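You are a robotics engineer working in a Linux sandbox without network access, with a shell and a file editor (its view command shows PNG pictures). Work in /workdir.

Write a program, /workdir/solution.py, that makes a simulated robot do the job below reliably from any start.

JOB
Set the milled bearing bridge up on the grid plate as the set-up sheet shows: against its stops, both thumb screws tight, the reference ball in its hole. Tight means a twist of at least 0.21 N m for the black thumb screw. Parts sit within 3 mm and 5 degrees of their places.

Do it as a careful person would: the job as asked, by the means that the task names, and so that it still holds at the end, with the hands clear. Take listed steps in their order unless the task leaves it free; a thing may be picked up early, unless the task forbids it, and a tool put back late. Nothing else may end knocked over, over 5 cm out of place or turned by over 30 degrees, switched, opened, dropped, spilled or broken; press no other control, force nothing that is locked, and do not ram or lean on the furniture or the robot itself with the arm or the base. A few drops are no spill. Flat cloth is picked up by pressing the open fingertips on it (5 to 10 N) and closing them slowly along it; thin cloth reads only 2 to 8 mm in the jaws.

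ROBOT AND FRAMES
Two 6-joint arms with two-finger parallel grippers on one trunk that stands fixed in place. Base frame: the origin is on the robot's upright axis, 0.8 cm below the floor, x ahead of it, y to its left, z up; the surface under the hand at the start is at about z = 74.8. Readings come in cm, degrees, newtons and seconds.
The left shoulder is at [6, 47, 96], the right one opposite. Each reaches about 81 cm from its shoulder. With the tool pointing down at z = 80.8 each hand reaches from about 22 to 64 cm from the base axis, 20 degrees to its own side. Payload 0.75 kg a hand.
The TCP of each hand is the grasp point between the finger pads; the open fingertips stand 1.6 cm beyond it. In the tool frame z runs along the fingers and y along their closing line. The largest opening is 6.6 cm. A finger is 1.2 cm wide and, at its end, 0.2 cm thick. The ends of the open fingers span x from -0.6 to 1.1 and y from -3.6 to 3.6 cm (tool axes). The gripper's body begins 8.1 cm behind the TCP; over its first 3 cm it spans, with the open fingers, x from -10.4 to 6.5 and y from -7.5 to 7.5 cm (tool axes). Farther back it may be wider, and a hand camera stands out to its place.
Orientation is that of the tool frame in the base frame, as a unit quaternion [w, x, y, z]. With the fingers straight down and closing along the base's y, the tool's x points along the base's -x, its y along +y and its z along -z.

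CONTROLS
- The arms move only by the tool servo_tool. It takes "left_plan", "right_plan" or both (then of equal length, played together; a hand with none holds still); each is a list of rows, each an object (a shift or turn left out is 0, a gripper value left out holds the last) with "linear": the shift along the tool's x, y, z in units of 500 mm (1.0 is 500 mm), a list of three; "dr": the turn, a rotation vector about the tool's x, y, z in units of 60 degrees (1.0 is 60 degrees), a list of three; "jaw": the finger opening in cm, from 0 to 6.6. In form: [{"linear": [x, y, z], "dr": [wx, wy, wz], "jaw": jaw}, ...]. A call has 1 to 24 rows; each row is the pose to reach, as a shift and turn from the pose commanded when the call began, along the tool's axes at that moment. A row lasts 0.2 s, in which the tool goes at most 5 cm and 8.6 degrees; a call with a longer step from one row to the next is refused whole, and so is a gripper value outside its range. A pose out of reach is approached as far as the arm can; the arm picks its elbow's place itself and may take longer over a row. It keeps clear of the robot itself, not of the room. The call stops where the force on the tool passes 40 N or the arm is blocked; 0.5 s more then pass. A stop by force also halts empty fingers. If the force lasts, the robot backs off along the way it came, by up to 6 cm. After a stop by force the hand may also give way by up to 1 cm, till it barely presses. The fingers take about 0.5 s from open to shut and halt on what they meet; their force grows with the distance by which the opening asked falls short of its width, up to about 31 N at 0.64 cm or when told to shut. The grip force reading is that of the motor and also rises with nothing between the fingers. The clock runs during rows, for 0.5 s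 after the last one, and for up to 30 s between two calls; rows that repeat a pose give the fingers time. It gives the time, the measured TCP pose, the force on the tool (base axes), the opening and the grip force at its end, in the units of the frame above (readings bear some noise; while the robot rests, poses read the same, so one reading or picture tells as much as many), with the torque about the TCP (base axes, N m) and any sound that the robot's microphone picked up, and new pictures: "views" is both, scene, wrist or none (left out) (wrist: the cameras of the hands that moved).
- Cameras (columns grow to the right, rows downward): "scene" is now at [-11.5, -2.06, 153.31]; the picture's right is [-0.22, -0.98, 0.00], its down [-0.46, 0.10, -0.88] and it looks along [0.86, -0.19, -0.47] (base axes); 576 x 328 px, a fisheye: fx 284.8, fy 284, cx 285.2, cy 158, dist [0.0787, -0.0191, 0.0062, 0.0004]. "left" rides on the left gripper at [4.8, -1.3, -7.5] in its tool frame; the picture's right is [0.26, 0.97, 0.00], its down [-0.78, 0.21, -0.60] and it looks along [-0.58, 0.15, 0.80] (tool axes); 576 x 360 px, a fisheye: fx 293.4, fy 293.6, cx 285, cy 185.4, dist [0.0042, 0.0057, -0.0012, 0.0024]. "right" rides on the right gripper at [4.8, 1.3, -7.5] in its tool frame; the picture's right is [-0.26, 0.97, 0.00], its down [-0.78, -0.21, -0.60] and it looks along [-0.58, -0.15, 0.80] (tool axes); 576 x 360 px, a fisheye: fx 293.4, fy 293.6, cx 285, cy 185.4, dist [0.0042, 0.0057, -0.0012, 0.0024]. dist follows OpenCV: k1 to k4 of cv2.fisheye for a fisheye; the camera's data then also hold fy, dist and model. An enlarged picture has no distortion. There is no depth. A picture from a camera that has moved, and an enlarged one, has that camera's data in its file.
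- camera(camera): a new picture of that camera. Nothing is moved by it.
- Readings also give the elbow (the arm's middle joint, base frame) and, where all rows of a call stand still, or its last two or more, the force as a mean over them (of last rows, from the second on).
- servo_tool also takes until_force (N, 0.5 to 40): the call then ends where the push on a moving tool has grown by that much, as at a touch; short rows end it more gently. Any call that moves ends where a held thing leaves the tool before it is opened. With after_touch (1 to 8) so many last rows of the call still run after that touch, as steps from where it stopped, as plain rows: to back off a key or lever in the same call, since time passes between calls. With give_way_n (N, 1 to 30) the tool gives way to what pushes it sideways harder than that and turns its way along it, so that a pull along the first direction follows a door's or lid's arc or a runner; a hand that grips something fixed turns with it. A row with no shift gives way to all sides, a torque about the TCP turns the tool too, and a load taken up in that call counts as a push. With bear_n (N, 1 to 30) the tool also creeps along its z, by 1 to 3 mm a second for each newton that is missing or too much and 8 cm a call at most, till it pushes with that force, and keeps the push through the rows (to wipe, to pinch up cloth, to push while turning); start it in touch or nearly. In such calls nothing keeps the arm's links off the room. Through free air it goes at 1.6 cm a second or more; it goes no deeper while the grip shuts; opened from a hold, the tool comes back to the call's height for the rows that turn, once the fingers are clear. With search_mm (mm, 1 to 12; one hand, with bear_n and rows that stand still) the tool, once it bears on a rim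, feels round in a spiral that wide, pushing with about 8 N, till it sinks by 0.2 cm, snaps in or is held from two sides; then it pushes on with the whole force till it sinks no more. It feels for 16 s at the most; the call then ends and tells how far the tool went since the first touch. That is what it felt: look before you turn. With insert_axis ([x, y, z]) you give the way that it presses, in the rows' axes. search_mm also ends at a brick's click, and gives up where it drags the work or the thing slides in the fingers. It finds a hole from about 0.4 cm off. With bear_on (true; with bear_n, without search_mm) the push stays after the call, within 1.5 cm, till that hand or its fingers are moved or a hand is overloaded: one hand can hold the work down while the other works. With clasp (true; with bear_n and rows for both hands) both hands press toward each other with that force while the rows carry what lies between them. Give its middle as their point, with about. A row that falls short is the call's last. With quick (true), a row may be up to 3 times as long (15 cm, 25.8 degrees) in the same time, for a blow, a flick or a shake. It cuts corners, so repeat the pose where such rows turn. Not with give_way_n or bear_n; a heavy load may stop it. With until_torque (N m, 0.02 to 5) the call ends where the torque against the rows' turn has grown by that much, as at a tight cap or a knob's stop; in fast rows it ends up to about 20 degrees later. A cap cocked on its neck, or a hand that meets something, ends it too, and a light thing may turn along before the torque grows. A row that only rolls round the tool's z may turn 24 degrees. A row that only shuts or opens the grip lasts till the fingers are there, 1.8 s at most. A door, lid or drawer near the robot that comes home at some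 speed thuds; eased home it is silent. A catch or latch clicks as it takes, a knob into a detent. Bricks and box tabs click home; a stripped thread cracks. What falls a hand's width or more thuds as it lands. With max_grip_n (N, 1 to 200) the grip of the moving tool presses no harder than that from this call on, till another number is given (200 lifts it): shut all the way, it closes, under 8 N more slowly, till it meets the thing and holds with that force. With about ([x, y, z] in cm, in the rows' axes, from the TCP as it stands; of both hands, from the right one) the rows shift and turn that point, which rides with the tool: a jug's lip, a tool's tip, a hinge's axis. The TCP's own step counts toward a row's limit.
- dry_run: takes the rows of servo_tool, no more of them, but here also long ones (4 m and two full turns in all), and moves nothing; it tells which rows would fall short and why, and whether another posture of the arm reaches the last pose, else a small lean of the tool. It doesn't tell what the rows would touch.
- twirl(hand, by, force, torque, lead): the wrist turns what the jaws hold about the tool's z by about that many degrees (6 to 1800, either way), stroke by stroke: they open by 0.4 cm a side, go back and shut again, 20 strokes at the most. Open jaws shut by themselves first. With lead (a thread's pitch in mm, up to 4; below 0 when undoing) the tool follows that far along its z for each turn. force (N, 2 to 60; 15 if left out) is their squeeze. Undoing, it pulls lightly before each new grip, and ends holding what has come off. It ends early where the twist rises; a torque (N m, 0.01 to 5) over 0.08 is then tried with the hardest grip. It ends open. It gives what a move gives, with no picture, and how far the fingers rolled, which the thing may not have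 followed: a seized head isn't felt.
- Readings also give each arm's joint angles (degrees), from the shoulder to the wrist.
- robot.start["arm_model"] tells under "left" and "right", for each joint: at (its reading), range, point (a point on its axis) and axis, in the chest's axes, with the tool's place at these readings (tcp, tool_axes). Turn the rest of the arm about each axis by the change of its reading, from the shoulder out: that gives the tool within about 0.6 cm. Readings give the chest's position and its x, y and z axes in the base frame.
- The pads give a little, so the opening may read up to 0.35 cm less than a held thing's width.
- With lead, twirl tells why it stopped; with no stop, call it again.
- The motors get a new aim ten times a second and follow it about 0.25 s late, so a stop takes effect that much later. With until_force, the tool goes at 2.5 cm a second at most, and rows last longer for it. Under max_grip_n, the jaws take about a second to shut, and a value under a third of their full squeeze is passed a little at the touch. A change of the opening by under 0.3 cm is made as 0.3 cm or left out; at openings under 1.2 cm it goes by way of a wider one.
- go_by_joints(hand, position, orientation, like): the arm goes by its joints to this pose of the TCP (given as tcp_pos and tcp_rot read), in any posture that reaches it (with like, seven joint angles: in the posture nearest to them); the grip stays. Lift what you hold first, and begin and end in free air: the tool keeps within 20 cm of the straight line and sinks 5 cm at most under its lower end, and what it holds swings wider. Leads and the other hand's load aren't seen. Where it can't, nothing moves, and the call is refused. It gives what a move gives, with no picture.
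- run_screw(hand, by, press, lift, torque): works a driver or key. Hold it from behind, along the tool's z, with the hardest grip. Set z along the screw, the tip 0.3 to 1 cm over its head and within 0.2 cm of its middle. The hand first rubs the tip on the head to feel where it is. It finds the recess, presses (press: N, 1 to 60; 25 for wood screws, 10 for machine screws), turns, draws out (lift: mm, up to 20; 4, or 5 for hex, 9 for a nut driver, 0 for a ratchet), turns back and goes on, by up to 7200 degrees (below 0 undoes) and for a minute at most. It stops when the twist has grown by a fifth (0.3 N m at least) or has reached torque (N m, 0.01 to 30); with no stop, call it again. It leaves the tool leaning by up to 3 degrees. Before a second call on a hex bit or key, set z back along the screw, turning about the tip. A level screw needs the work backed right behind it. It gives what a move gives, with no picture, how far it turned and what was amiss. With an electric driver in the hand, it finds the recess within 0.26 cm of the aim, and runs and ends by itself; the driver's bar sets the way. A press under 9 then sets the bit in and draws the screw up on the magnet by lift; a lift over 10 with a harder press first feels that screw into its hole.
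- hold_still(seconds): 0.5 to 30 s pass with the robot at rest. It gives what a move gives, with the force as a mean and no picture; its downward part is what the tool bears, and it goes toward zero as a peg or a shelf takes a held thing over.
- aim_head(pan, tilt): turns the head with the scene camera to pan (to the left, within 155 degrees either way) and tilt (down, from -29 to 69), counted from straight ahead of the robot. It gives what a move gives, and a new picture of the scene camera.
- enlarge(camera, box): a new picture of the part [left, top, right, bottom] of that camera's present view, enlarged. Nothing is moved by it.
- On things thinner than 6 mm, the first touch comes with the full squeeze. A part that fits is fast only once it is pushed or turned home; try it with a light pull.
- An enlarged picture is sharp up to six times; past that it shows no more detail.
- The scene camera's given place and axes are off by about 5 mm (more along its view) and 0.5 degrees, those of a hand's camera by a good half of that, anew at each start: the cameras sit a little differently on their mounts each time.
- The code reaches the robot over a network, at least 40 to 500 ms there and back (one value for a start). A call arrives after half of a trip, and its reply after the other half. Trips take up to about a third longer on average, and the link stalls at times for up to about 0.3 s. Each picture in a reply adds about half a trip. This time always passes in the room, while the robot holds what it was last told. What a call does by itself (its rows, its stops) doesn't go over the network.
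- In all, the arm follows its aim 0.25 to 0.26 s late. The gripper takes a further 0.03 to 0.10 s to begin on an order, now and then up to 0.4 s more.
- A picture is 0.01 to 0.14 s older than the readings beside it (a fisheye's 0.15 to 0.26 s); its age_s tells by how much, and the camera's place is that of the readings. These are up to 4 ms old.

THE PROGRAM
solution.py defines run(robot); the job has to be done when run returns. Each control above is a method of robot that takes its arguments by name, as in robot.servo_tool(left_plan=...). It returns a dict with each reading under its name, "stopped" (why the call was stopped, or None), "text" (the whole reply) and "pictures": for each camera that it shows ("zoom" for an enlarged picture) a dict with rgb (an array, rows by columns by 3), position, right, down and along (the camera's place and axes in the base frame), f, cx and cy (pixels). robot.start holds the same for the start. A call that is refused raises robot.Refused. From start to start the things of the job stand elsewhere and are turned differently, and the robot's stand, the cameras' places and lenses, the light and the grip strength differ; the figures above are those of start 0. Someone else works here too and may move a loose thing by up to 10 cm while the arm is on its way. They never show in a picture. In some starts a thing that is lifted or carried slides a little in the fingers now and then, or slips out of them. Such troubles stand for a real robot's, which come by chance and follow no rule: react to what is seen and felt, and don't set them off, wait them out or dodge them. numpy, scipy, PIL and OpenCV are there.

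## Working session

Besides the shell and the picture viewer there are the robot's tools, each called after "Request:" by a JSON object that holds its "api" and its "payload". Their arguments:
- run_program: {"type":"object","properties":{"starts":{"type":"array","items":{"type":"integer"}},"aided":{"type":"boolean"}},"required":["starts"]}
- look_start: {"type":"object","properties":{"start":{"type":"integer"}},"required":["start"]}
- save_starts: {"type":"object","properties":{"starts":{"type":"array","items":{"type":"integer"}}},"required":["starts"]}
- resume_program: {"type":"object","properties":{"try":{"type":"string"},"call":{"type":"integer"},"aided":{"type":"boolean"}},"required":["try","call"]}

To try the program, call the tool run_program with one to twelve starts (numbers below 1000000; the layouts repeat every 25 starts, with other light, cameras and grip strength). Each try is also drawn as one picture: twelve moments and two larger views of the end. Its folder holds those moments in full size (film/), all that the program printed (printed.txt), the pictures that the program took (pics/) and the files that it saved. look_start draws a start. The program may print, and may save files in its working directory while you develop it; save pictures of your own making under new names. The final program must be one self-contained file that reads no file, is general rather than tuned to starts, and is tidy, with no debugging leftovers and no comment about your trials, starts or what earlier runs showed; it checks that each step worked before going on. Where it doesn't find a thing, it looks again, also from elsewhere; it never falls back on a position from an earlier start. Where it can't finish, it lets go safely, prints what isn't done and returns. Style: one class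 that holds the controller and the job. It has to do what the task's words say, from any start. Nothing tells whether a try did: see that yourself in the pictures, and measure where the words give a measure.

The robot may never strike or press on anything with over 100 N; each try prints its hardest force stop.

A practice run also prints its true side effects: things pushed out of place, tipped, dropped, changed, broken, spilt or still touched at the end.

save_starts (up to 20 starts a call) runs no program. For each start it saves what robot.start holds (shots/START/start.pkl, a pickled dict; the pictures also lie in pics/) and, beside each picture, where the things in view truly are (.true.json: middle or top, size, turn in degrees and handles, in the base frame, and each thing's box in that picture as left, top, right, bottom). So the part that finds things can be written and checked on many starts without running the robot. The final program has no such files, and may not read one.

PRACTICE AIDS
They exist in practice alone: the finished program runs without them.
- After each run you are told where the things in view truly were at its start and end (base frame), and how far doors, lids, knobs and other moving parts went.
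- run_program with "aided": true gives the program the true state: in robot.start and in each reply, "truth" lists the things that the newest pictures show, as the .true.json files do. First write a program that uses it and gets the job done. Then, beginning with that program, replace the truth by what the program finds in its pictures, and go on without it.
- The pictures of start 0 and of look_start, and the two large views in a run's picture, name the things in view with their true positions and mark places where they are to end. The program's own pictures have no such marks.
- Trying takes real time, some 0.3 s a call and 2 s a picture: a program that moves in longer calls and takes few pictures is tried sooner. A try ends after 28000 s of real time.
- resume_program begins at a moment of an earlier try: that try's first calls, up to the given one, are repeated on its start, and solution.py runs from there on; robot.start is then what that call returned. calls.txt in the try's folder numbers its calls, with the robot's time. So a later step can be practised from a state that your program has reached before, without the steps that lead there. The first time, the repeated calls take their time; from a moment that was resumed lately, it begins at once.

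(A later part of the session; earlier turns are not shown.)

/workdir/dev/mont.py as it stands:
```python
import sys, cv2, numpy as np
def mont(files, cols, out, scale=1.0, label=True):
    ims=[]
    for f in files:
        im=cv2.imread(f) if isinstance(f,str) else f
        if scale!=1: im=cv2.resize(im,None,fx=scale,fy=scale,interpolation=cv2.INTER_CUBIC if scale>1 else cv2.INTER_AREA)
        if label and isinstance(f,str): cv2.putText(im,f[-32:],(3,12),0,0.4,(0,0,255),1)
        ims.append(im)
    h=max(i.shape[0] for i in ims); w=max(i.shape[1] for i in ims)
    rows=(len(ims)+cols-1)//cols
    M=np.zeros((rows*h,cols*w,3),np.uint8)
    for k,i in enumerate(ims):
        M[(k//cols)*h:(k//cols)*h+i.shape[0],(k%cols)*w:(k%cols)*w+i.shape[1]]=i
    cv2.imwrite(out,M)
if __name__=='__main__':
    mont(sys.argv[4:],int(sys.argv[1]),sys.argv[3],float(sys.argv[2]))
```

View /tmp/m1.png

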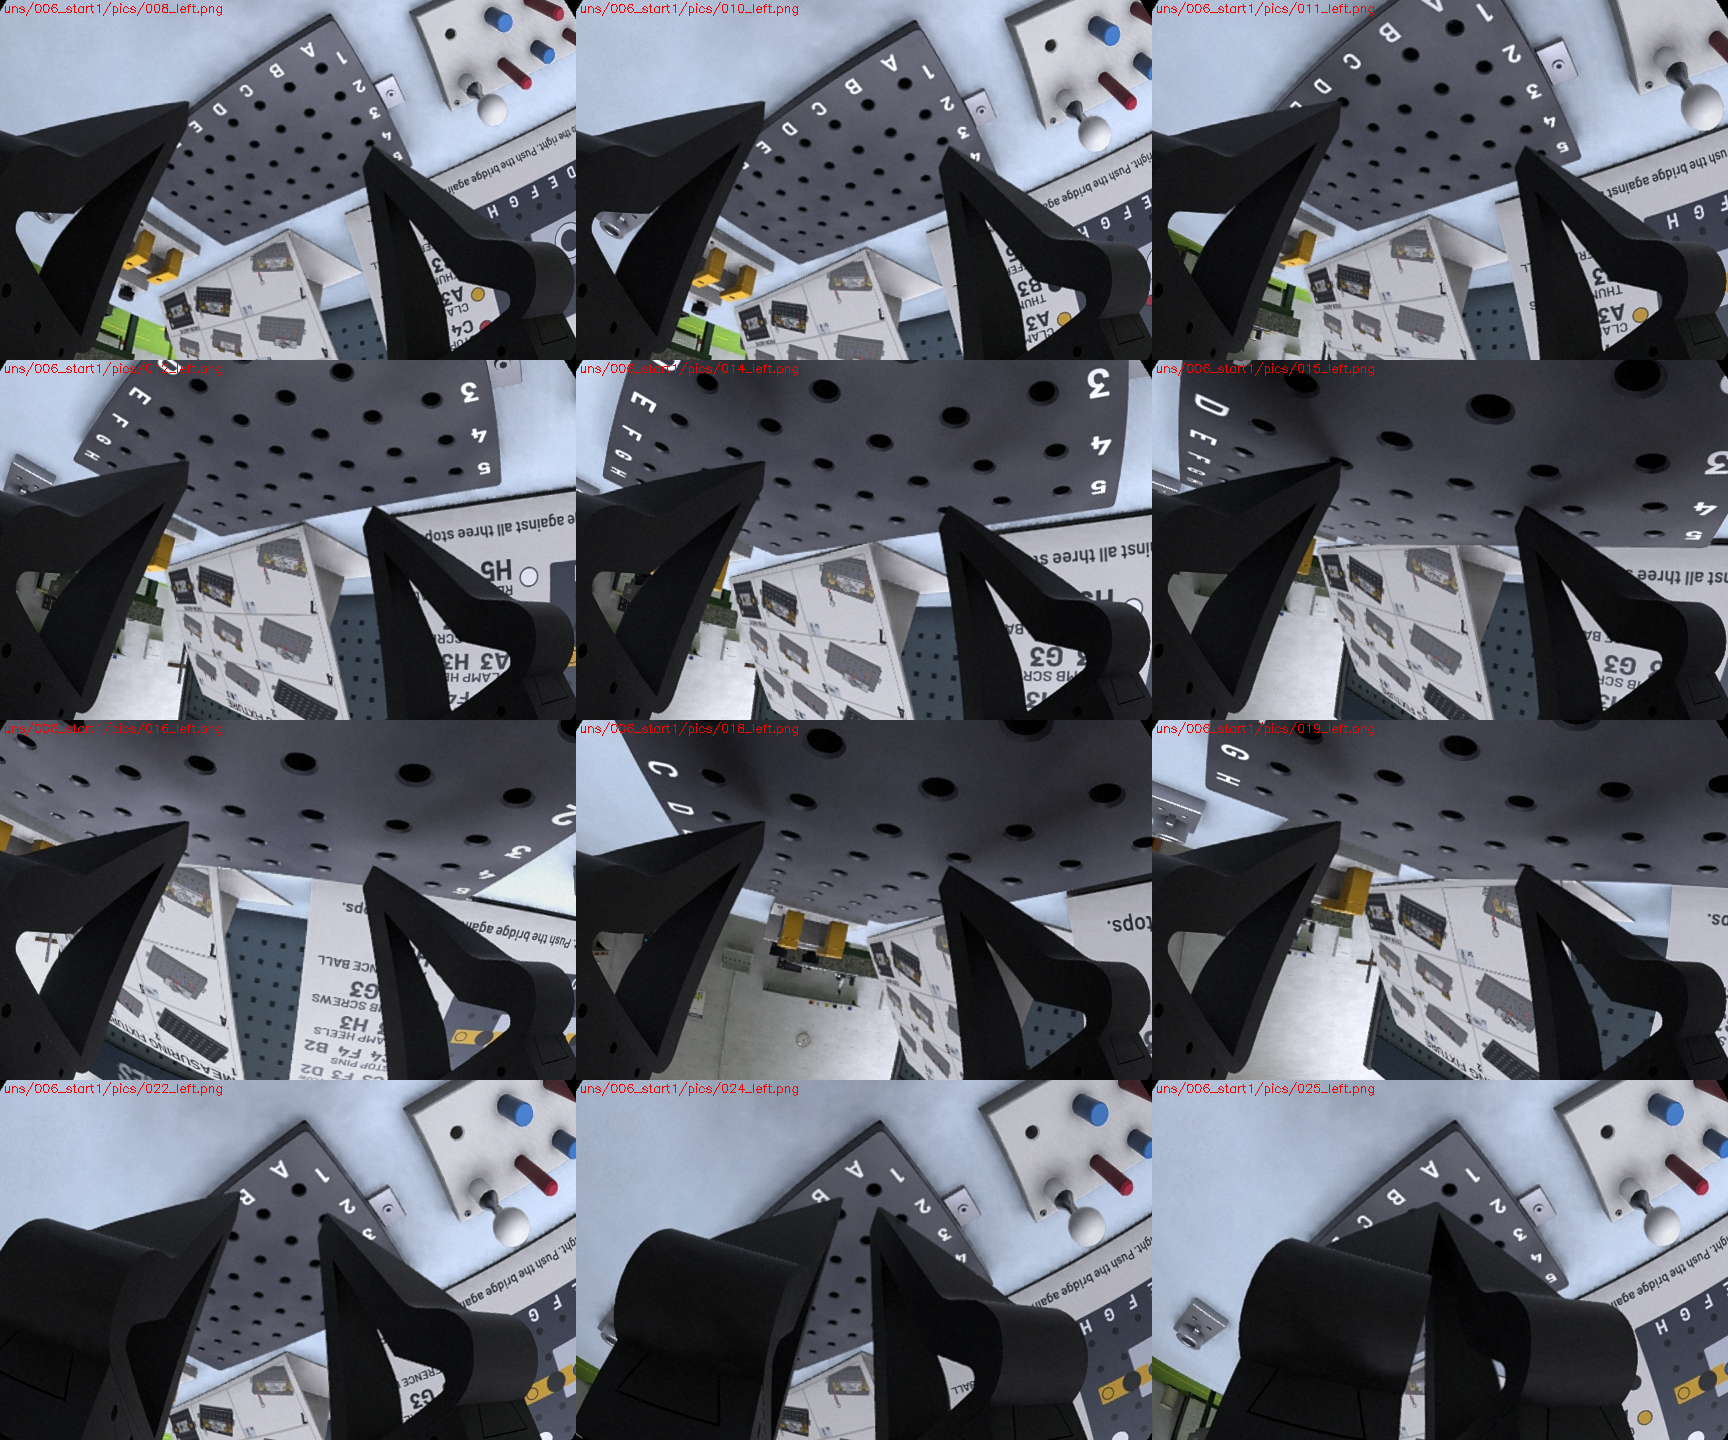

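```bash
cd /workdir && python3 - <<'E'
import cv2,sys
sys.path.insert(0,'dev')
from mont import mont
P='runs/006_start1/pics/'
a=cv2.imread(P+'015_left.png')[0:144,220:412]
a=cv2.resize(cv2.convertScaleAbs(a,alpha=2),None,fx=4,fy=4,interpolation=cv2.INTER_CUBIC)
mont([a]+[cv2.resize(cv2.imread(P+'00%d_zoom.png'%i),(768,768),interpolation=cv2.INTER_CUBIC) for i in (4,5,6)],2,'/tmp/m1.png')
E
```

```text
(no output)
```

View /tmp/m1.png

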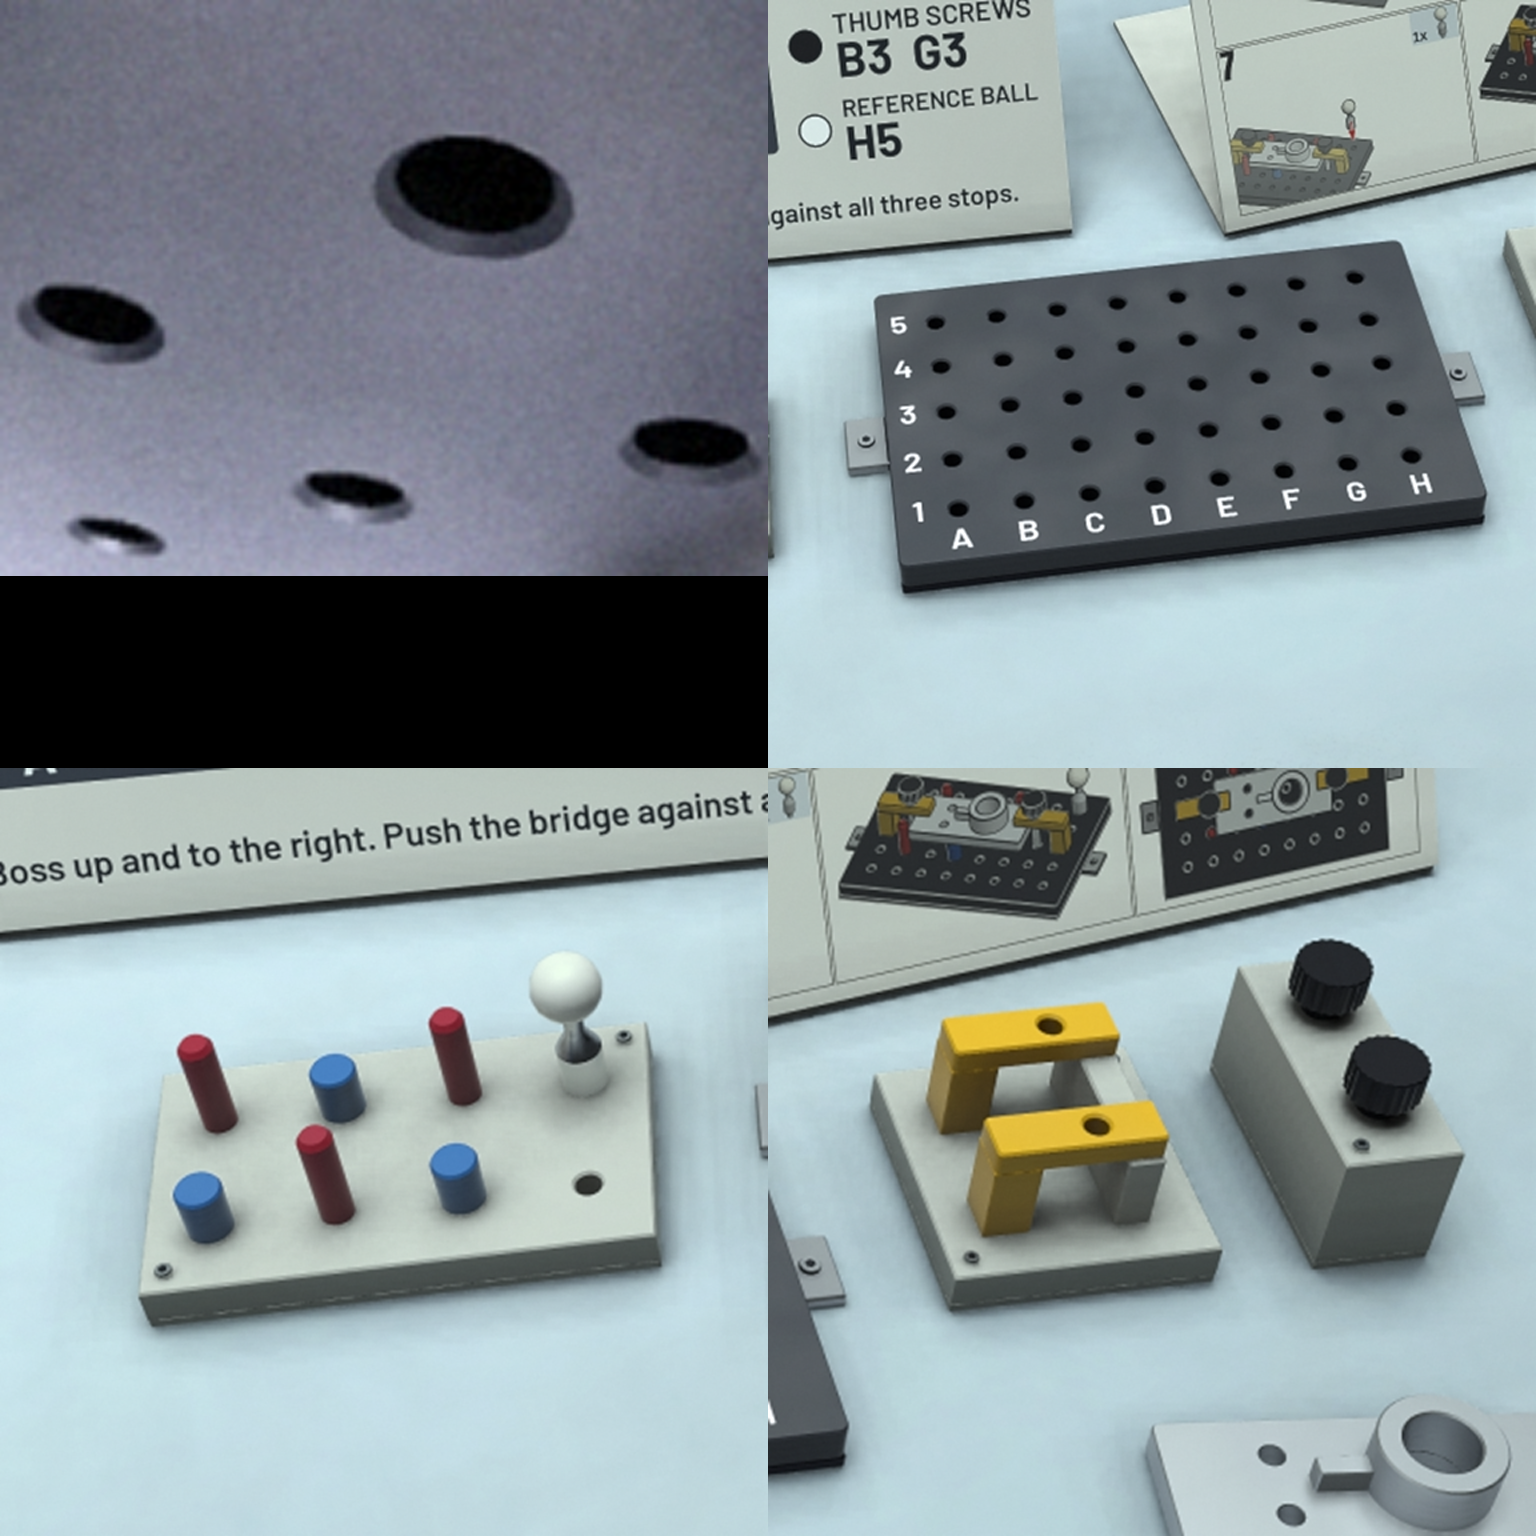

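```bash
cd /workdir && cat > dev/core.py <<'E'
import numpy as np, cv2, pickle
from scipy.spatial.transform import Rotation as Rot
from scipy.optimize import least_squares
np.set_printoptions(suppress=True,linewidth=200,precision=2)
def rot(axis,deg):
    c,s=np.cos(np.radians(deg)),np.sin(np.radians(deg))
    i,j={'x':(1,2),'y':(2,0),'z':(0,1)}[axis]
    R=np.eye(3); R[i,i]=R[j,j]=c; R[j,i]=s; R[i,j]=-s
    return R
def frame(p=(0,0,0),R=np.eye(3)):
    T=np.eye(4); T[:3,:3]=R; T[:3,3]=p; return T
def inv(T): return frame(-T[:3,:3].T@T[:3,3],T[:3,:3].T)
def at(T,P): return np.asarray(P,float)@T[:3,:3].T+T[:3,3]
def rv(w): return Rot.from_rotvec(w,degrees=True).as_matrix()
def vr(R): return Rot.from_matrix(R).as_rotvec(degrees=True)
def q2R(q): return Rot.from_quat([q[1],q[2],q[3],q[0]]).as_matrix()
def toolR(az,tilt): return rot('z',az)@rot('y',-tilt)@np.diag([-1.,1,-1])
class Pic:
    def __init__(s,d):
        s.rgb=np.asarray(d['rgb']); s.f=np.array([d['f'],d.get('fy',d['f'])]); s.c=np.array([d['cx'],d['cy']])-PIX0
        s.k=np.array(d['dist']) if d.get('model')=='fisheye' else None
        U,_,V=np.linalg.svd(np.array([d['right'],d['down'],d['along']]).T)
        s.T=frame(d['position'],U@V)
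    def px(s,P):
        P=np.asarray(P,float)
        if s.k is None: return s.c+s.f*P[...,:2]/P[...,2:]
        r=np.hypot(P[...,0],P[...,1])+1e-12; t=np.arctan2(r,P[...,2]); t2=t*t; k=s.k
        return s.c+s.f*P[...,:2]*(t*(1+t2*(k[0]+t2*(k[1]+t2*(k[2]+t2*k[3]))))/r)[...,None]
    def ray(s,uv):
        m=(np.asarray(uv,float)-s.c)/s.f
        if s.k is None:
            d=np.concatenate([m,np.ones(m.shape[:-1]+(1,))],-1); return d/np.linalg.norm(d,axis=-1,keepdims=True)
        td=np.linalg.norm(m,axis=-1,keepdims=True)+1e-12; t=td.copy(); k=s.k
        for _ in range(8):
            t2=t*t; t=td/(1+t2*(k[0]+t2*(k[1]+t2*(k[2]+t2*k[3]))))
        return np.concatenate([m/td*np.sin(t),np.cos(t)],-1)
PIX0=0.0
SH={'left':np.array([6.,47,96]),'right':np.array([6.,-47,96])}
UP=np.array([5.955,0,30.]); FORE=30.; HAND=19.974
E0=np.array([[0,0,1.],[0,1,0],[-1,0,0]])
def fk(h,q):
    R=rot('z',q[0])@rot('y',q[1]); p=SH[h]+R@UP
    R=R@rot('y',q[2]-90); p=p+R[:,0]*FORE
    R=R@rot('x',q[3])@rot('y',q[4])@rot('x',q[5])
    return frame(p+R[:,0]*HAND,R@E0)
def ik(h,T,near=None):
    w=T[:3,3]-T[:3,2]*HAND-SH[h]
    q0=np.degrees(np.arctan2(w[1],w[0])); r=np.hypot(w[0],w[1]); d=np.linalg.norm(w); a=np.linalg.norm(UP)
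    if d>a+FORE: return None
    up=np.degrees(np.arctan2(w[2],r)+np.arccos((a*a+d*d-FORE**2)/(2*a*d)))
    b=np.degrees(np.arctan2(UP[0],UP[2]))
    q1=90-b-up; q2=180+b-np.degrees(np.arccos((a*a+FORE**2-d*d)/(2*a*FORE)))
    M=(rot('z',q0)@rot('y',q1+q2-90)).T@T[:3,:3]@E0.T
    q4=np.degrees(np.arccos(np.clip(M[0,0],-1,1)))
    q3=np.degrees(np.arctan2(M[1,0],-M[2,0])); q5=np.degrees(np.arctan2(M[0,1],M[0,2]))
    return np.array([q0,q1,q2,q3,q4,q5])
def readq(r,h):
    q=np.array(r[h+'_joint angles'])[[0,1,3,4,5,6]]
    return q*([-1,1,1,-1,1,-1] if h=='left' else 1)
def readT(r,h): return frame(r[h+'_tcp_pos'],q2R(r[h+'_tcp_rot']))
HOLES=np.array([[3*(i-3.5),3*(j-2),0] for i in range(8) for j in range(5)])
def blobs(rgb):
    g=cv2.GaussianBlur(rgb.astype(np.float32).mean(2),(0,0),0.7)
    bg=cv2.morphologyEx(g,cv2.MORPH_CLOSE,cv2.getStructuringElement(cv2.MORPH_ELLIPSE,(41,41)))
    bg=np.minimum(bg,cv2.medianBlur(np.clip(g,0,255).astype(np.uint8),61).astype(np.float32)*1.3)
    m=(g<0.4*bg).astype(np.uint8)
    n,L,st,c=cv2.connectedComponentsWithStats(m)
    H,W=g.shape
    ok=[i for i in range(1,n) if 6<=st[i,4]<2500 and st[i,0]>0 and st[i,1]>0 and st[i,0]+st[i,2]<W and st[i,1]+st[i,3]<H]
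    return c[ok],st[ok,4]
E
cat > dev/an1.py <<'E'
from core import *
import sys
D=pickle.load(open('runs/006_start1/log.pkl','rb'))
def holepts(Tpc,c=0.1):
    d=HOLES-Tpc[:3,3]; hd=np.linalg.norm(d[:,:2],axis=1,keepdims=True); t=np.abs(d[:,2:])/hd
    sh=(np.minimum(c/t,c)+c/t)/2
    P=HOLES.copy(); P[:,:2]-=d[:,:2]/hd*sh
    return P,t[:,0]
def fit(pic,Tpc,piv,tols=(14,8,4,2.5)):
    B,A=blobs(pic.rgb)
    for tol in tols:
        P,t=holepts(Tpc); uv=pic.px(at(inv(Tpc),P))
        dd=np.linalg.norm(uv[:,None]-B[None],axis=2); j=dd.argmin(1); ok=(dd.min(1)<tol)&(t>0.25)&(dd.argmin(0)[j]==np.arange(40))
        mk=lambda x: frame(piv+x[:3],rv(x[3:]))@frame(-piv)@Tpc
        f=lambda x: np.r_[(pic.px(at(inv(mk(x)),P[ok]))-B[j[ok]]).ravel(),x*0.1]
        s=least_squares(f,np.zeros(6),loss='soft_l1',f_scale=0.5); Tpc=mk(s.x)
    return Tpc,ok.sum(),np.sqrt(np.mean(s.fun[:-6]**2))
Tbp=frame([57.1,-3.4,75.3],rot('z',-83))
z=[e for e in D['log'] if e['name']=='enlarge'][0]
pic=Pic(z['r']['pictures']['zoom'])
Tpc,n,e=fit(pic,inv(Tbp)@pic.T,np.zeros(3),(20,10,5,2))
Tbp2=pic.T@inv(Tpc); print('plate',Tbp2[:3,3],vr(Tbp2[:3,:3]@rot('z',83)),n,e)
for e in D['log']:
    for h in ('left','right'):
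        if h in e['r'].get('pictures',{}):
            pic=Pic(e['r']['pictures'][h]); T=readT(e['r'],h)
            X=inv(T)@pic.T
            best=None
            for k in range(12):
                piv=at(inv(Tbp),T[:3,3])
                T0=inv(Tbp)@pic.T
                if k: T0=frame(piv+np.random.randn(3)*0.4,rv(np.random.randn(3)*2))@frame(-piv)@T0
                try: r=fit(pic,T0,piv)
                except Exception as ex: continue
                if best is None or r[1]-r[2]*3>best[1]-best[2]*3: best=r
            Tpc,n,er=best
            Tt=Tbp@Tpc@inv(X)
            qc=ik(h,frame(*e['cmd'][h])); qr=ik(h,T); qt=ik(h,Tt)
            print(h[0],n,'%.2f'%er,'dp',Tt[:3,3]-T[:3,3],'dR',vr(T[:3,:3].T@Tt[:3,:3]),'true-read',qt-qr,'read-cmd',qr-qc)
E
cd /workdir && PYTHONPATH=dev python3 dev/an1.py 2>&1 | grep -v Warn
```

```text
Traceback (most recent call last):
  File "/workdir/dev/an1.py", line 1, in <module>
    from core import *
  File "/workdir/dev/core.py", line 1, in <module>
    import numpy as np, cv2, pickle
ModuleNotFoundError: No module named 'cv2'
```

```bash
cd /workdir && echo $PYTHONPATH; python3 dev/an1.py 2>&1 | grep -v Warn
```

```text
  return _methods._mean(a, axis=axis, dtype=dtype,
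  ret = ret.dtype.type(ret / rcount)
plate [57.1  -3.76 75.48] [-0.04  0.17 -0.34] 40 0.08437759334784027
l 37 0.14 dp [ 0.29 -0.24 -0.25] dR [-2.78 -0.9  -1.95] true-read [-0.98  0.44 -0.17  3.12 -0.97 -3.84] read-cmd [-0.13  0.44  1.01  0.1  -0.1  -0.1 ]
l 36 0.13 dp [ 0.26 -0.24 -0.19] dR [-2.7  -0.79 -1.82] true-read [-0.97  0.46 -0.35  3.15 -0.71 -4.  ] read-cmd [-0.1   0.43 -0.11 -0.05  0.47 -0.03]
l 31 0.21 dp [ 0.15 -0.31 -0.15] dR [-2.29 -0.69 -1.21] true-read [-0.98  0.38 -0.22  3.34 -0.84 -4.22] read-cmd [ 0.05  0.62 -0.04  0.31  0.57 -0.18]
l 32 0.19 dp [-0.03 -0.51 -0.06] dR [-1.44 -0.71 -0.7 ] true-read [-0.94  0.45 -0.45  3.68 -0.73 -4.61] read-cmd [ 0.1   0.39  0.17  0.1   0.93 -0.43]
l 26 0.26 dp [-0.04 -0.51 -0.13] dR [-1.51 -0.55 -0.74] true-read [-0.93  0.61 -0.75  3.49 -0.52 -4.38] read-cmd [ 0.14  0.35  1.11 -0.03 -0.27  0.29]
l 17 0.27 dp [-0.2  -0.64 -0.1 ] dR [-0.6  -0.5  -0.42] true-read [-0.86  0.55 -0.67  4.16 -0.56 -5.06] read-cmd [0.04 1.57 0.24 0.14 0.03 0.26]
l 24 0.25 dp [-0.24 -0.79  0.11] dR [ 0.22 -1.55 -0.56] true-read [-0.87  0.5  -0.46  2.86 -0.29 -3.57] read-cmd [ 0.01  0.47  0.74 -0.42  0.05  0.55]
l 17 0.19 dp [-0.11 -0.45 -0.52] dR [-0.91  1.39 -1.09] true-read [-0.9   0.86 -1.39  3.35 -0.5  -4.57] read-cmd [0.06 0.65 0.6  0.3  0.22 0.13]
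l 20 0.21 dp [-0.27 -0.49 -0.24] dR [-0.26 -0.18 -1.29] true-read [-0.61  0.88 -1.23  1.62  0.1  -3.17] read-cmd [ 1.42 -4.41 10.91 -8.91 -4.13 11.54]
l 36 0.14 dp [ 0.26 -0.22 -0.19] dR [-2.84 -0.51 -1.75] true-read [-1.    0.4  -0.29  3.21 -0.77 -4.04] read-cmd [ 2.12  0.86  2.39 -1.14 -0.49  6.52]
l 22 0.45 dp [ 0.25 -0.21 -0.17] dR [-2.71 -0.47 -1.79] true-read [-0.96  0.4  -0.34  3.06 -0.65 -3.98] read-cmd [ 2.09  0.46  3.16 -0.97 -0.57  6.18]
l 13 0.67 dp [ 0.19 -0.3  -0.2 ] dR [-3.29 -0.41 -1.73] true-read [-1.29  0.51 -0.47  3.74 -0.57 -4.5 ] read-cmd [ 2.09  0.48  3.12 -0.86 -0.5   6.24]
Traceback (most recent call last):
  File "/workdir/dev/an1.py", line 39, in <module>
    print(h[0],n,'%.2f'%er,'dp',Tt[:3,3]-T[:3,3],'dR',vr(T[:3,:3].T@Tt[:3,:3]),'true-read',qt-qr,'read-cmd',qr-qc)
                                                                                           ~~^~~
TypeError: unsupported operand type(s) for -: 'NoneType' and 'float'
```

```bash
cd /workdir && sed -i 's/^            qc=ik(h,frame/            if n<8: continue\n            qc=ik(h,frame/; s/if best is None or r\[1\]-r\[2\]\*3>best\[1\]-best\[2\]\*3/if best is None or np.isnan(best[2]) or r[1]-r[2]*3>best[1]-best[2]*3/' dev/an1.py && python3 dev/an1.py 2>&1 | grep '^r'
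```

```text
r 30 0.12 dp [-0.01 -0.39 -0.02] dR [-2.03 -0.17  4.34] true-read [-1.17 -0.55  1.03  2.44 -0.55  2.16] read-cmd [-0.22  0.44  0.61  0.13 -0.   -0.01]
r 30 0.12 dp [ 0.01 -0.43 -0.04] dR [-1.91 -0.14  4.48] true-read [-1.17 -0.49  1.02  2.46 -0.57  2.07] read-cmd [-0.16  0.09  0.37  0.22  0.07  0.07]
r 26 0.10 dp [ 0.1  -0.55  0.  ] dR [-1.4  -0.23  4.95] true-read [-1.15 -0.46  0.93  2.53 -0.49  2.07] read-cmd [ 0.13  0.04  0.57 -0.19  0.15  0.28]
r 31 0.20 dp [ 0.34 -0.8  -0.03] dR [-0.66 -0.24  5.33] true-read [-1.23 -0.35  0.88  3.28 -0.58  1.33] read-cmd [-0.22  0.73 -0.62  0.18  1.07 -0.03]
r 27 0.31 dp [ 0.33 -0.83  0.  ] dR [-0.67 -0.13  5.3 ] true-read [-1.18 -0.45  0.98  2.99 -0.47  1.64] read-cmd [-0.02  0.61  0.46  0.25  0.32 -0.03]
r 22 0.36 dp [ 0.48 -0.95 -0.03] dR [ 0.01 -0.07  5.4 ] true-read [-1.18 -0.24  0.63  5.11 -0.16 -0.52] read-cmd [ 0.09  1.68 -0.63 -1.36  0.89  1.44]
r 20 0.15 dp [ 0.59 -0.71  0.32] dR [ 0.01 -1.52  4.88] true-read [-1.22 -0.16  0.45  3.16  0.4   1.28] read-cmd [ 0.11  0.33  0.98 -0.13 -0.46  0.13]
r 22 0.39 dp [-2.67 -1.48 -0.26] dR [0.69 0.9  5.34] true-read [ 0.98 -4.31  9.21 -6.23 -1.15 13.51] read-cmd [-0.03  0.23  1.09  0.09 -0.32  0.19]
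r 21 0.18 dp [-2.41 -1.42 -0.09] dR [0.25 0.2  5.37] true-read [  0.84  -4.96  10.51 -16.97  -4.42  23.04] read-cmd [ 0.02  0.68  0.01 -0.08  1.04  0.11]
r 30 0.13 dp [ 0.02 -0.45 -0.05] dR [-1.87 -0.21  4.51] true-read [-1.17 -0.52  1.1   2.4  -0.69  2.09] read-cmd [-0.05  1.65  0.67  0.14 -0.44  0.03]
r 17 0.57 dp [-0.05 -0.36  0.23] dR [-1.62  0.48  4.55] true-read [-0.94 -0.34  0.11  2.    0.77  2.62] read-cmd [-0.02  1.6   0.72 -0.04 -0.15  0.14]
r 8 0.40 dp [-0.27  2.55 -0.17] dR [-2.19 -0.48  4.62] true-read [ 1.6   2.47 -4.04  2.25  1.06  5.12] read-cmd [-0.03  1.59  0.73  0.09 -0.19  0.08]
r 10 0.49 dp [ 0.66 -0.44 -0.01] dR [-3.97  1.98  4.57] true-read [-2.39  1.94 -3.55  4.68  3.91  0.02] read-cmd [-0.03  1.56  0.84  0.09 -0.26  0.07]
r 27 0.36 dp [ 0.44 -0.93 -0.05] dR [-0.23  0.01  5.38] true-read [-1.15 -0.45  1.02  2.95 -0.56  1.72] read-cmd [-0.22  0.73  0.38  0.61  0.26 -0.76]
r 25 0.21 dp [-2.54 -1.27 -0.03] dR [-0.26  0.01  5.38] true-read [ 0.66 -5.01 10.42 -0.97 -5.4   6.84] read-cmd [-0.12  1.02  0.16  0.3   0.47 -0.36]
r 24 0.25 dp [-2.54 -1.27 -0.04] dR [-0.29  0.01  5.36] true-read [ 0.65 -4.99 10.4  -0.84 -5.41  6.7 ] read-cmd [-0.11  1.22  0.24  0.28  0.2  -0.33]
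r 25 0.26 dp [-2.56 -1.27 -0.03] dR [-0.29  0.03  5.35] true-read [ 0.67 -5.03 10.45 -0.87 -5.41  6.73] read-cmd [-0.11  1.45  0.13  0.16  0.35 -0.19]
r 28 0.22 dp [ 0.43 -0.92 -0.04] dR [-0.27  0.01  5.36] true-read [-1.15 -0.46  1.04  2.95 -0.59  1.71] read-cmd [-0.07  1.83  0.29 -0.23 -0.15  0.17]
r 29 0.21 dp [ 0.41 -0.9  -0.05] dR [-0.3   0.03  5.39] true-read [-1.13 -0.46  1.05  2.87 -0.57  1.83] read-cmd [-0.08  2.36  0.27 -0.2   0.01  0.11]
r 29 0.24 dp [ 0.41 -0.91 -0.06] dR [-0.3   0.02  5.38] true-read [-1.14 -0.45  1.06  2.91 -0.59  1.77] read-cmd [-0.12  2.15  0.25  0.15  0.2  -0.22]
r 29 0.24 dp [ 0.41 -0.91 -0.06] dR [-0.3   0.03  5.38] true-read [-1.14 -0.46  1.06  2.9  -0.58  1.79] read-cmd [-0.12  1.94  0.24  0.16  0.42 -0.23]
r 29 0.24 dp [ 0.42 -0.89 -0.04] dR [-0.28  0.06  5.39] true-read [-1.12 -0.44  0.97  2.82 -0.48  1.88] read-cmd [-0.1   1.71  0.27  0.08  0.48 -0.19]
r 28 0.22 dp [ 0.42 -0.91 -0.04] dR [-0.27  0.04  5.35] true-read [-1.13 -0.45  1.02  2.88 -0.54  1.78] read-cmd [-0.1   1.26  0.3   0.06  0.65 -0.06]
r 25 0.29 dp [ 0.43 -0.92 -0.03] dR [-0.26  0.02  5.34] true-read [-1.14 -0.47  1.05  2.97 -0.56  1.68] read-cmd [-0.12  0.75  0.22  0.2   0.58 -0.28]
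r 25 0.24 dp [ 0.43 -0.92 -0.04] dR [-0.21 -0.    5.41] true-read [-1.12 -0.47  1.07  2.91 -0.61  1.8 ] read-cmd [-0.1   0.47  0.37  0.18  0.34 -0.29]
r 26 0.25 dp [ 0.41 -0.92 -0.03] dR [-0.2   0.    5.38] true-read [-1.11 -0.5   1.11  2.8  -0.61  1.89] read-cmd [-0.13  1.04  0.26  0.43  0.08 -0.51]
r 25 0.25 dp [ 0.44 -0.92 -0.03] dR [-0.23  0.03  5.38] true-read [-1.14 -0.46  1.01  2.89 -0.51  1.8 ] read-cmd [-0.13  0.66  0.71  0.34  0.16 -0.55]
r 27 0.23 dp [ 0.44 -0.91 -0.04] dR [-0.21  0.02  5.36] true-read [-1.12 -0.44  0.99  2.8  -0.52  1.88] read-cmd [-0.14  0.32  1.15  0.43 -0.18 -0.64]
r 25 0.13 dp [ 0.42 -0.92 -0.04] dR [-0.28  0.04  5.35] true-read [-1.14 -0.49  1.09  2.92 -0.56  1.75] read-cmd [-0.13  0.57  0.64  0.4   0.09 -0.6 ]
r 25 0.13 dp [ 0.43 -0.91 -0.05] dR [-0.32  0.02  5.34] true-read [-1.14 -0.47  1.06  2.96 -0.57  1.71] read-cmd [-0.13  0.41  1.    0.39 -0.13 -0.59]
r 24 0.14 dp [ 0.41 -0.92 -0.05] dR [-0.38  0.04  5.31] true-read [-1.15 -0.55  1.21  2.99 -0.62  1.67] read-cmd [-0.13  0.39  0.94  0.37 -0.04 -0.56]
r 25 0.14 dp [ 0.42 -0.91 -0.04] dR [-0.34  0.03  5.33] true-read [-1.14 -0.53  1.15  2.86 -0.6   1.82] read-cmd [-0.13  0.86  0.14  0.39  0.29 -0.59]
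r 25 0.37 dp [ 0.43 -0.9  -0.04] dR [-0.31  0.01  5.35] true-read [-1.12 -0.48  1.08  2.81 -0.6   1.89] read-cmd [-0.12  1.26  0.11  0.37  0.3  -0.53]
r 26 0.23 dp [ 0.43 -0.9  -0.04] dR [-0.31 -0.01  5.36] true-read [-1.13 -0.48  1.09  2.85 -0.62  1.84] read-cmd [-0.15  1.7   0.13  0.34  0.36 -0.6 ]
r 26 0.45 dp [ 0.43 -0.9  -0.02] dR [-0.34  0.05  5.37] true-read [-1.15 -0.46  0.99  3.06 -0.48  1.61] read-cmd [-0.11  2.38  0.    0.21  0.35 -0.53]
r 25 0.47 dp [ 0.42 -0.92 -0.05] dR [-0.22  0.01  5.41] true-read [-1.13 -0.46  1.07  2.82 -0.61  1.88] read-cmd [-0.12  2.29  0.24  0.24  0.19 -0.57]
r 23 0.27 dp [ 0.42 -0.92 -0.06] dR [-0.26  0.04  5.41] true-read [-1.15 -0.43  1.03  3.11 -0.56  1.56] read-cmd [-0.13  2.42 -0.09  0.37  0.53 -0.65]
r 28 0.27 dp [ 0.45 -0.92 -0.03] dR [-0.27  0.05  5.39] true-read [-1.17 -0.42  0.94  3.13 -0.46  1.52] read-cmd [-0.11  1.39  0.91  0.4  -0.09 -0.73]
r 28 0.19 dp [ 0.45 -0.91 -0.07] dR [-0.23  0.03  5.39] true-read [-1.15 -0.38  0.94  2.98 -0.53  1.69] read-cmd [-0.32  1.31  0.91  0.69 -0.2  -0.83]
r 26 0.26 dp [ 0.44 -0.91 -0.04] dR [-0.22  0.05  5.42] true-read [-1.14 -0.44  0.97  2.91 -0.5   1.79] read-cmd [-0.16  1.39  0.86  0.37 -0.22 -0.4 ]
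r 21 0.17 dp [ 3.45 -0.53 -0.04] dR [-0.2   0.08  5.41] true-read [ -2.82   5.02 -10.33   5.34   5.38  -1.69] read-cmd [-0.31  1.33  0.77  0.72 -0.08 -0.83]
r 29 0.48 dp [ 0.45 -0.92 -0.06] dR [-0.22  0.09  5.39] true-read [-1.14 -0.43  1.    2.84 -0.54  1.84] read-cmd [-0.25  1.31  0.77  0.91  0.04 -1.04]
r 28 0.19 dp [ 0.44 -0.93 -0.05] dR [-0.23  0.1   5.38] true-read [-1.15 -0.47  1.03  2.87 -0.51  1.8 ] read-cmd [ 0.14  1.34  0.56  0.13  0.16 -0.14]
r 26 0.19 dp [ 0.43 -0.92 -0.04] dR [-0.24  0.11  5.39] true-read [-1.14 -0.47  1.01  2.87 -0.48  1.82] read-cmd [ 0.09  1.35  0.51 -0.09  0.24 -0.01]
r 25 0.26 dp [-2.54 -1.28 -0.05] dR [-0.26  0.06  5.38] true-read [ 0.69 -4.9  10.3  -1.53 -5.33  7.45] read-cmd [ 0.05  1.35  0.53 -0.05  0.21 -0.09]
r 27 0.31 dp [ 0.44 -0.9  -0.04] dR [-0.27  0.05  5.39] true-read [-1.14 -0.43  0.96  2.99 -0.49  1.69] read-cmd [ 0.23  1.37  0.47 -0.45  0.26  0.42]
r 27 0.17 dp [ 0.44 -0.91 -0.05] dR [-0.28  0.07  5.37] true-read [-1.16 -0.4   0.91  3.11 -0.43  1.54] read-cmd [ 0.1   1.34  0.57 -0.06  0.13  0.08]
r 25 0.26 dp [ 0.05  2.05 -0.03] dR [-0.26  0.04  5.36] true-read [ 1.5   2.91 -5.97 -1.72  3.11  8.09] read-cmd [-0.25  1.32  0.62  0.42 -0.01 -0.54]
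```

```bash
cd /workdir && cat >> dev/core.py <<'E'
def jac(h,q):
    T=fk(h,q); J=np.zeros((6,6))
    for i in range(6):
        d=np.zeros(6); d[i]=1e-3; T2=fk(h,q+d)
        J[:3,i]=(T2[:3,3]-T[:3,3])/1e-3; J[3:,i]=vr(T2[:3,:3]@T[:3,:3].T)/1e-3
    return J
def tau(h,q,r):
    J=jac(h,q); J[:3]*=0.01*180/np.pi
    return J.T@np.r_[r[h+'_wrist_force'],r[h+'_ft_torque']]
E
cat > dev/an2.py <<'E'
from core import *
D=pickle.load(open('runs/006_start1/log.pkl','rb'))
for e in D['log']:
    h='right'
    if e['kw'].get('hand')==h or h+'_plan' in e['kw']:
        T=readT(e['r'],h)
        qc=ik(h,frame(*e['cmd'][h])); qr=ik(h,T); q=readq(e['r'],h)
        print('qc',qc.round(1),'r-c',qr-qc,'tau',tau(h,q,e['r']),'fk',(fk(h,q)[:3,3]-T[:3,3]))
E
python3 dev/an2.py
```

```text
qc [  0.  -32.3 121.5   0.   90.8   0. ] r-c [-0.3   0.68 -0.11 -0.   -0.11 -0.07] tau [-0.21 -0.24 -2.65 -0.19 -1.69 -0.01] fk [-0.   -0.   -0.03]
qc [37.  23.4 89.7  1.9 41.9 -4.2] r-c [-0.09  0.37  0.65  0.09  0.72 -0.16] tau [ 0.49  0.93  3.78 -0.06  2.39 -0.11] fk [-0.04  0.03  0.03]
qc [37.3 31.8 72.5  0.5 65.7 -2.9] r-c [-0.22  0.44  0.61  0.13 -0.   -0.01] tau [0.22 1.64 4.81 0.17 2.92 0.02] fk [ 0.01 -0.02  0.01]
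qc [37.3 34.3 76.2  0.6 59.6 -3. ] r-c [-0.16  0.09  0.37  0.22  0.07  0.07] tau [ 0.04 -2.64 -1.95  0.14 -0.27  0.06] fk [ 0.02 -0.01  0.02]
qc [34.8 36.8 77.6  2.5 45.7 -6.7] r-c [ 0.13  0.04  0.57 -0.19  0.15  0.28] tau [-0.36 -2.26 -1.55 -0.18 -0.22 -0.06] fk [-0.01 -0.    0.01]
qc [36.7 40.8 79.5  4.5 24.8 -6.7] r-c [-0.22  0.73 -0.62  0.18  1.07 -0.03] tau [ 0.13 -2.17 -1.38 -0.05 -0.23 -0.07] fk [ 0.01 -0.02  0.01]
qc [36.5 50.1 67.7  4.3 27.3 -6.7] r-c [-0.02  0.61  0.46  0.25  0.32 -0.03] tau [0.91 0.17 3.57 0.08 2.09 0.01] fk [0.01 0.   0.02]
qc [ 36.4  49.   77.4  16.5   9.1 -18.9] r-c [ 0.09  1.68 -0.63 -1.36  0.89  1.44] tau [ 0.27  0.21 -2.13 -0.07 -0.82 -0.12] fk [0.02 0.03 0.07]
qc [ 28.9  53.9  67.   54.4  34.8 -80.6] r-c [ 0.11  0.33  0.98 -0.13 -0.46  0.13] tau [ 2.47 -0.31  3.07 -0.15  2.26  0.1 ] fk [ 0.04 -0.03 -0.01]
qc [ 44.2  52.3  70.4 -54.9  29.   76.9] r-c [-0.03  0.23  1.09  0.09 -0.32  0.19] tau [-1.63 -1.49  2.15  0.31  1.64  0.1 ] fk [-0.04  0.05  0.03]
qc [ 44.6  56.3  62.7 -17.6  11.6  20.2] r-c [ 0.02  0.68  0.01 -0.08  1.04  0.11] tau [-0.88 -0.93  2.49 -0.1   1.49 -0.11] fk [-0.    0.04  0.03]
qc [37.3 34.3 76.2  0.6 59.6 -3. ] r-c [-0.05  1.65  0.67  0.14 -0.44  0.03] tau [-0.38  0.55 -4.22 -0.21 -3.62 -0.03] fk [ 0.02 -0.03  0.03]
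qc [37.3 34.3 76.2  0.6 59.6 -3. ] r-c [-0.02  1.6   0.72 -0.04 -0.15  0.14] tau [-0.24  0.14 -3.98  0.03 -3.21  0.04] fk [ 0.01 -0.05 -0.  ]
qc [37.3 34.3 76.2  0.6 59.6 -3. ] r-c [-0.03  1.59  0.73  0.09 -0.19  0.08] tau [ 0.24  0.84 -3.92 -0.02 -3.44 -0.04] fk [ 0.   -0.05 -0.  ]
qc [37.3 34.3 76.2  0.6 59.6 -3. ] r-c [-0.03  1.56  0.84  0.09 -0.26  0.07] tau [-0.46  0.12 -4.82  0.02 -3.51  0.07] fk [ 0.   -0.05  0.01]
qc [37.3 34.3 76.2  0.6 59.6 -3. ] r-c [ 0.02  1.59  0.78  0.12 -0.14  0.11] tau [ 0.15  1.15 -2.03 -0.08 -2.18 -0.06] fk [ 0.04 -0.05  0.03]
qc [40.6 52.6 65.9 -1.2 19.5  1.6] r-c [-0.22  0.73  0.38  0.61  0.26 -0.76] tau [-0.98 -0.31  3.28 -0.01  1.92  0.07] fk [-0.01  0.   -0.02]
qc [40.6 52.4 65.9 -1.2 19.7  1.5] r-c [-0.12  1.02  0.16  0.3   0.47 -0.36] tau [-0.47  0.12  2.79  0.07  1.44  0.1 ] fk [-0.03  0.01 -0.01]
qc [40.6 52.2 65.9 -1.2 19.9  1.5] r-c [-0.11  1.22  0.24  0.28  0.2  -0.33] tau [0.32 1.11 2.17 0.04 0.92 0.  ] fk [-0.03  0.01 -0.02]
qc [40.6 52.  65.9 -1.1 20.1  1.5] r-c [-0.11  1.45  0.13  0.16  0.35 -0.19] tau [-0.11  1.56  0.95 -0.01  0.15 -0.01] fk [-0.04  0.01 -0.03]
qc [40.6 51.5 65.9 -1.1 20.5  1.5] r-c [-0.07  1.83  0.29 -0.23 -0.15  0.17] tau [ 0.13  0.91 -0.99  0.02 -0.91  0.  ] fk [-0.04  0.01 -0.03]
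qc [40.6 51.  65.9 -1.1 21.1  1.5] r-c [-0.08  2.36  0.27 -0.2   0.01  0.11] tau [-0.34  3.21  1.05 -0.02 -0.06  0.01] fk [-0.04  0.02 -0.03]
qc [40.6 51.2 65.9 -1.1 20.8  1.5] r-c [-0.12  2.15  0.25  0.15  0.2  -0.22] tau [ 0.43  3.04  2.84 -0.06  1.12 -0.1 ] fk [-0.05  0.01 -0.05]
qc [40.6 51.4 65.9 -1.1 20.6  1.5] r-c [-0.12  1.94  0.24  0.16  0.42 -0.23] tau [-0.22  2.46  1.08  0.02  0.35  0.04] fk [-0.05  0.01 -0.05]
qc [40.6 51.7 65.9 -1.1 20.4  1.5] r-c [-0.1   1.71  0.27  0.08  0.48 -0.19] tau [-0.15  1.36  0.84 -0.02  0.46 -0.01] fk [-0.05  0.01 -0.06]
qc [40.6 52.1 65.9 -1.2 20.   1.5] r-c [-0.1   1.26  0.3   0.06  0.65 -0.06] tau [-1.25  0.36  1.33 -0.04  0.93  0.08] fk [-0.03  0.01 -0.06]
qc [40.6 52.6 65.9 -1.2 19.5  1.6] r-c [-0.12  0.75  0.22  0.2   0.58 -0.28] tau [-1.26 -1.06  0.08  0.01  0.4   0.13] fk [-0.04  0.01 -0.06]
qc [40.6 53.2 65.9 -1.2 18.9  1.6] r-c [-0.1   0.47  0.37  0.18  0.34 -0.29] tau [-0.67 -1.38  1.1  -0.08  0.96 -0.02] fk [-0.05 -0.01 -0.08]
qc [40.6 52.6 65.9 -1.2 19.5  1.6] r-c [-0.13  1.04  0.26  0.43  0.08 -0.51] tau [ 0.06 -0.56  0.18  0.    0.02 -0.  ] fk [-0.04 -0.01 -0.07]
qc [40.6 53.  65.1 -1.2 19.9  1.5] r-c [-0.13  0.66  0.71  0.34  0.16 -0.55] tau [0.46 1.03 3.87 0.05 1.96 0.  ] fk [-0.01  0.02  0.  ]
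qc [40.6 53.4 64.3 -1.1 20.3  1.5] r-c [-0.14  0.32  1.15  0.43 -0.18 -0.64] tau [ 0.22  0.24  3.56  0.02  1.93 -0.  ] fk [-0.    0.04  0.01]
qc [40.6 53.9 63.4 -1.1 20.7  1.5] r-c [-0.13  0.57  0.64  0.4   0.09 -0.6 ] tau [ 0.38  0.45  3.88 -0.02  2.08 -0.06] fk [-0.01  0.03  0.04]
qc [40.6 54.7 61.7 -1.  21.6  1.4] r-c [-0.13  0.41  1.    0.39 -0.13 -0.59] tau [-0.22 -0.25  3.17 -0.03  1.8  -0.  ] fk [-0.01  0.03  0.05]
qc [40.6 55.8 59.4 -1.  22.8  1.3] r-c [-0.13  0.39  0.94  0.37 -0.04 -0.56] tau [-0.38  0.28  3.51 -0.05  2.02 -0.01] fk [-0.02  0.03  0.03]
qc [40.6 55.4 60.3 -1.  22.3  1.4] r-c [-0.13  0.86  0.14  0.39  0.29 -0.59] tau [ 0.35 -2.56 -2.67 -0.03 -1.06 -0.05] fk [-0.01  0.03  0.06]
qc [40.6 54.9 61.2 -1.  21.9  1.4] r-c [-0.12  1.26  0.11  0.37  0.3  -0.53] tau [ 0.6  -0.29 -2.05  0.02 -1.06 -0.04] fk [-0.    0.03  0.04]
qc [40.6 54.5 62.1 -1.1 21.4  1.4] r-c [-0.15  1.7   0.13  0.34  0.36 -0.6 ] tau [-0.13 -0.74 -3.27 -0.08 -1.71 -0.06] fk [-0.03  0.05  0.02]
qc [40.6 53.7 63.8 -1.1 20.5  1.5] r-c [-0.11  2.38  0.    0.21  0.35 -0.53] tau [ 0.06  1.31 -3.4  -0.01 -2.08  0.  ] fk [-0.01  0.03  0.04]
qc [40.6 52.6 65.9 -1.2 19.5  1.6] r-c [-0.12  2.29  0.24  0.24  0.19 -0.57] tau [ 0.38  1.68 -3.29  0.02 -2.   -0.01] fk [-0.    0.04  0.05]
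qc [40.6 51.6 67.9 -1.3 18.4  1.6] r-c [-0.13  2.42 -0.09  0.37  0.53 -0.65] tau [ 0.17  2.34 -2.92 -0.05 -1.85 -0.05] fk [-0.03  0.01  0.  ]
qc [40.6 52.6 65.9 -1.2 19.5  1.6] r-c [-0.11  1.39  0.91  0.4  -0.09 -0.73] tau [ 1.2   2.47  2.28  0.04  0.85 -0.07] fk [-0.01  0.02  0.03]
qc [40.8 52.6 65.9 -1.6 19.5  2.1] r-c [-0.32  1.31  0.91  0.69 -0.2  -0.83] tau [-0.37  2.04  1.93  0.06  0.64  0.09] fk [-0.02  0.   -0.04]
qc [41.  52.6 65.9 -2.  19.5  2.7] r-c [-0.16  1.39  0.86  0.37 -0.22 -0.4 ] tau [-0.14  2.71  2.53  0.08  0.92  0.07] fk [-0.05  0.02  0.02]
qc [41.2 52.6 65.9 -2.5 19.5  3.2] r-c [-0.26  1.36  0.69  0.6  -0.02 -0.69] tau [-0.59  1.71  2.55  0.07  1.14  0.1 ] fk [-0.04  0.01 -0.  ]
qc [41.7 52.7 65.8 -3.3 19.5  4.3] r-c [-0.31  1.33  0.77  0.72 -0.08 -0.83] tau [0.23 2.41 2.88 0.18 1.2  0.11] fk [-0.04  0.03  0.01]
qc [42.2 52.7 65.8 -4.4 19.6  5.7] r-c [-0.25  1.31  0.77  0.91  0.04 -1.04] tau [-1.23  1.62  0.48 -0.02 -0.02  0.09] fk [-0.03  0.05  0.03]
qc [42.  52.7 65.8 -3.9 19.6  5.2] r-c [-0.01  1.33  0.75  0.12  0.1  -0.15] tau [-0.17  2.05  2.53  0.02  1.02  0.01] fk [-0.03  0.04  0.02]
qc [41.8 52.7 65.8 -3.5 19.5  4.6] r-c [ 0.14  1.34  0.56  0.13  0.16 -0.14] tau [ 0.41  2.43  3.35 -0.06  1.43 -0.11] fk [-0.   -0.    0.02]
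qc [41.5 52.7 65.9 -3.1 19.5  4.1] r-c [ 0.09  1.35  0.51 -0.09  0.24 -0.01] tau [ 0.74  1.84  2.69 -0.02  1.15 -0.11] fk [ 0.02 -0.02  0.02]
qc [41.1 52.6 65.9 -2.2 19.5  3. ] r-c [ 0.05  1.35  0.53 -0.05  0.21 -0.09] tau [ 0.68  1.99  3.2  -0.04  1.41 -0.11] fk [ 0.04 -0.03  0.03]
qc [40.6 52.6 65.9 -1.2 19.5  1.6] r-c [ 0.23  1.37  0.47 -0.45  0.26  0.42] tau [ 0.66  1.52  1.3   0.    0.5  -0.06] fk [0.01 0.03 0.04]
qc [40.1 52.6 65.9 -0.1 19.4  0.1] r-c [ 0.1   1.34  0.57 -0.06  0.13  0.08] tau [ 0.62  0.84 -0.59 -0.03 -0.31 -0.08] fk [ 0.06 -0.01  0.05]
qc [40.6 52.6 65.9 -1.2 19.5  1.6] r-c [-0.25  1.32  0.62  0.42 -0.01 -0.54] tau [-0.4   0.15 -1.82  0.08 -0.9   0.12] fk [ 0.06 -0.    0.04]
```

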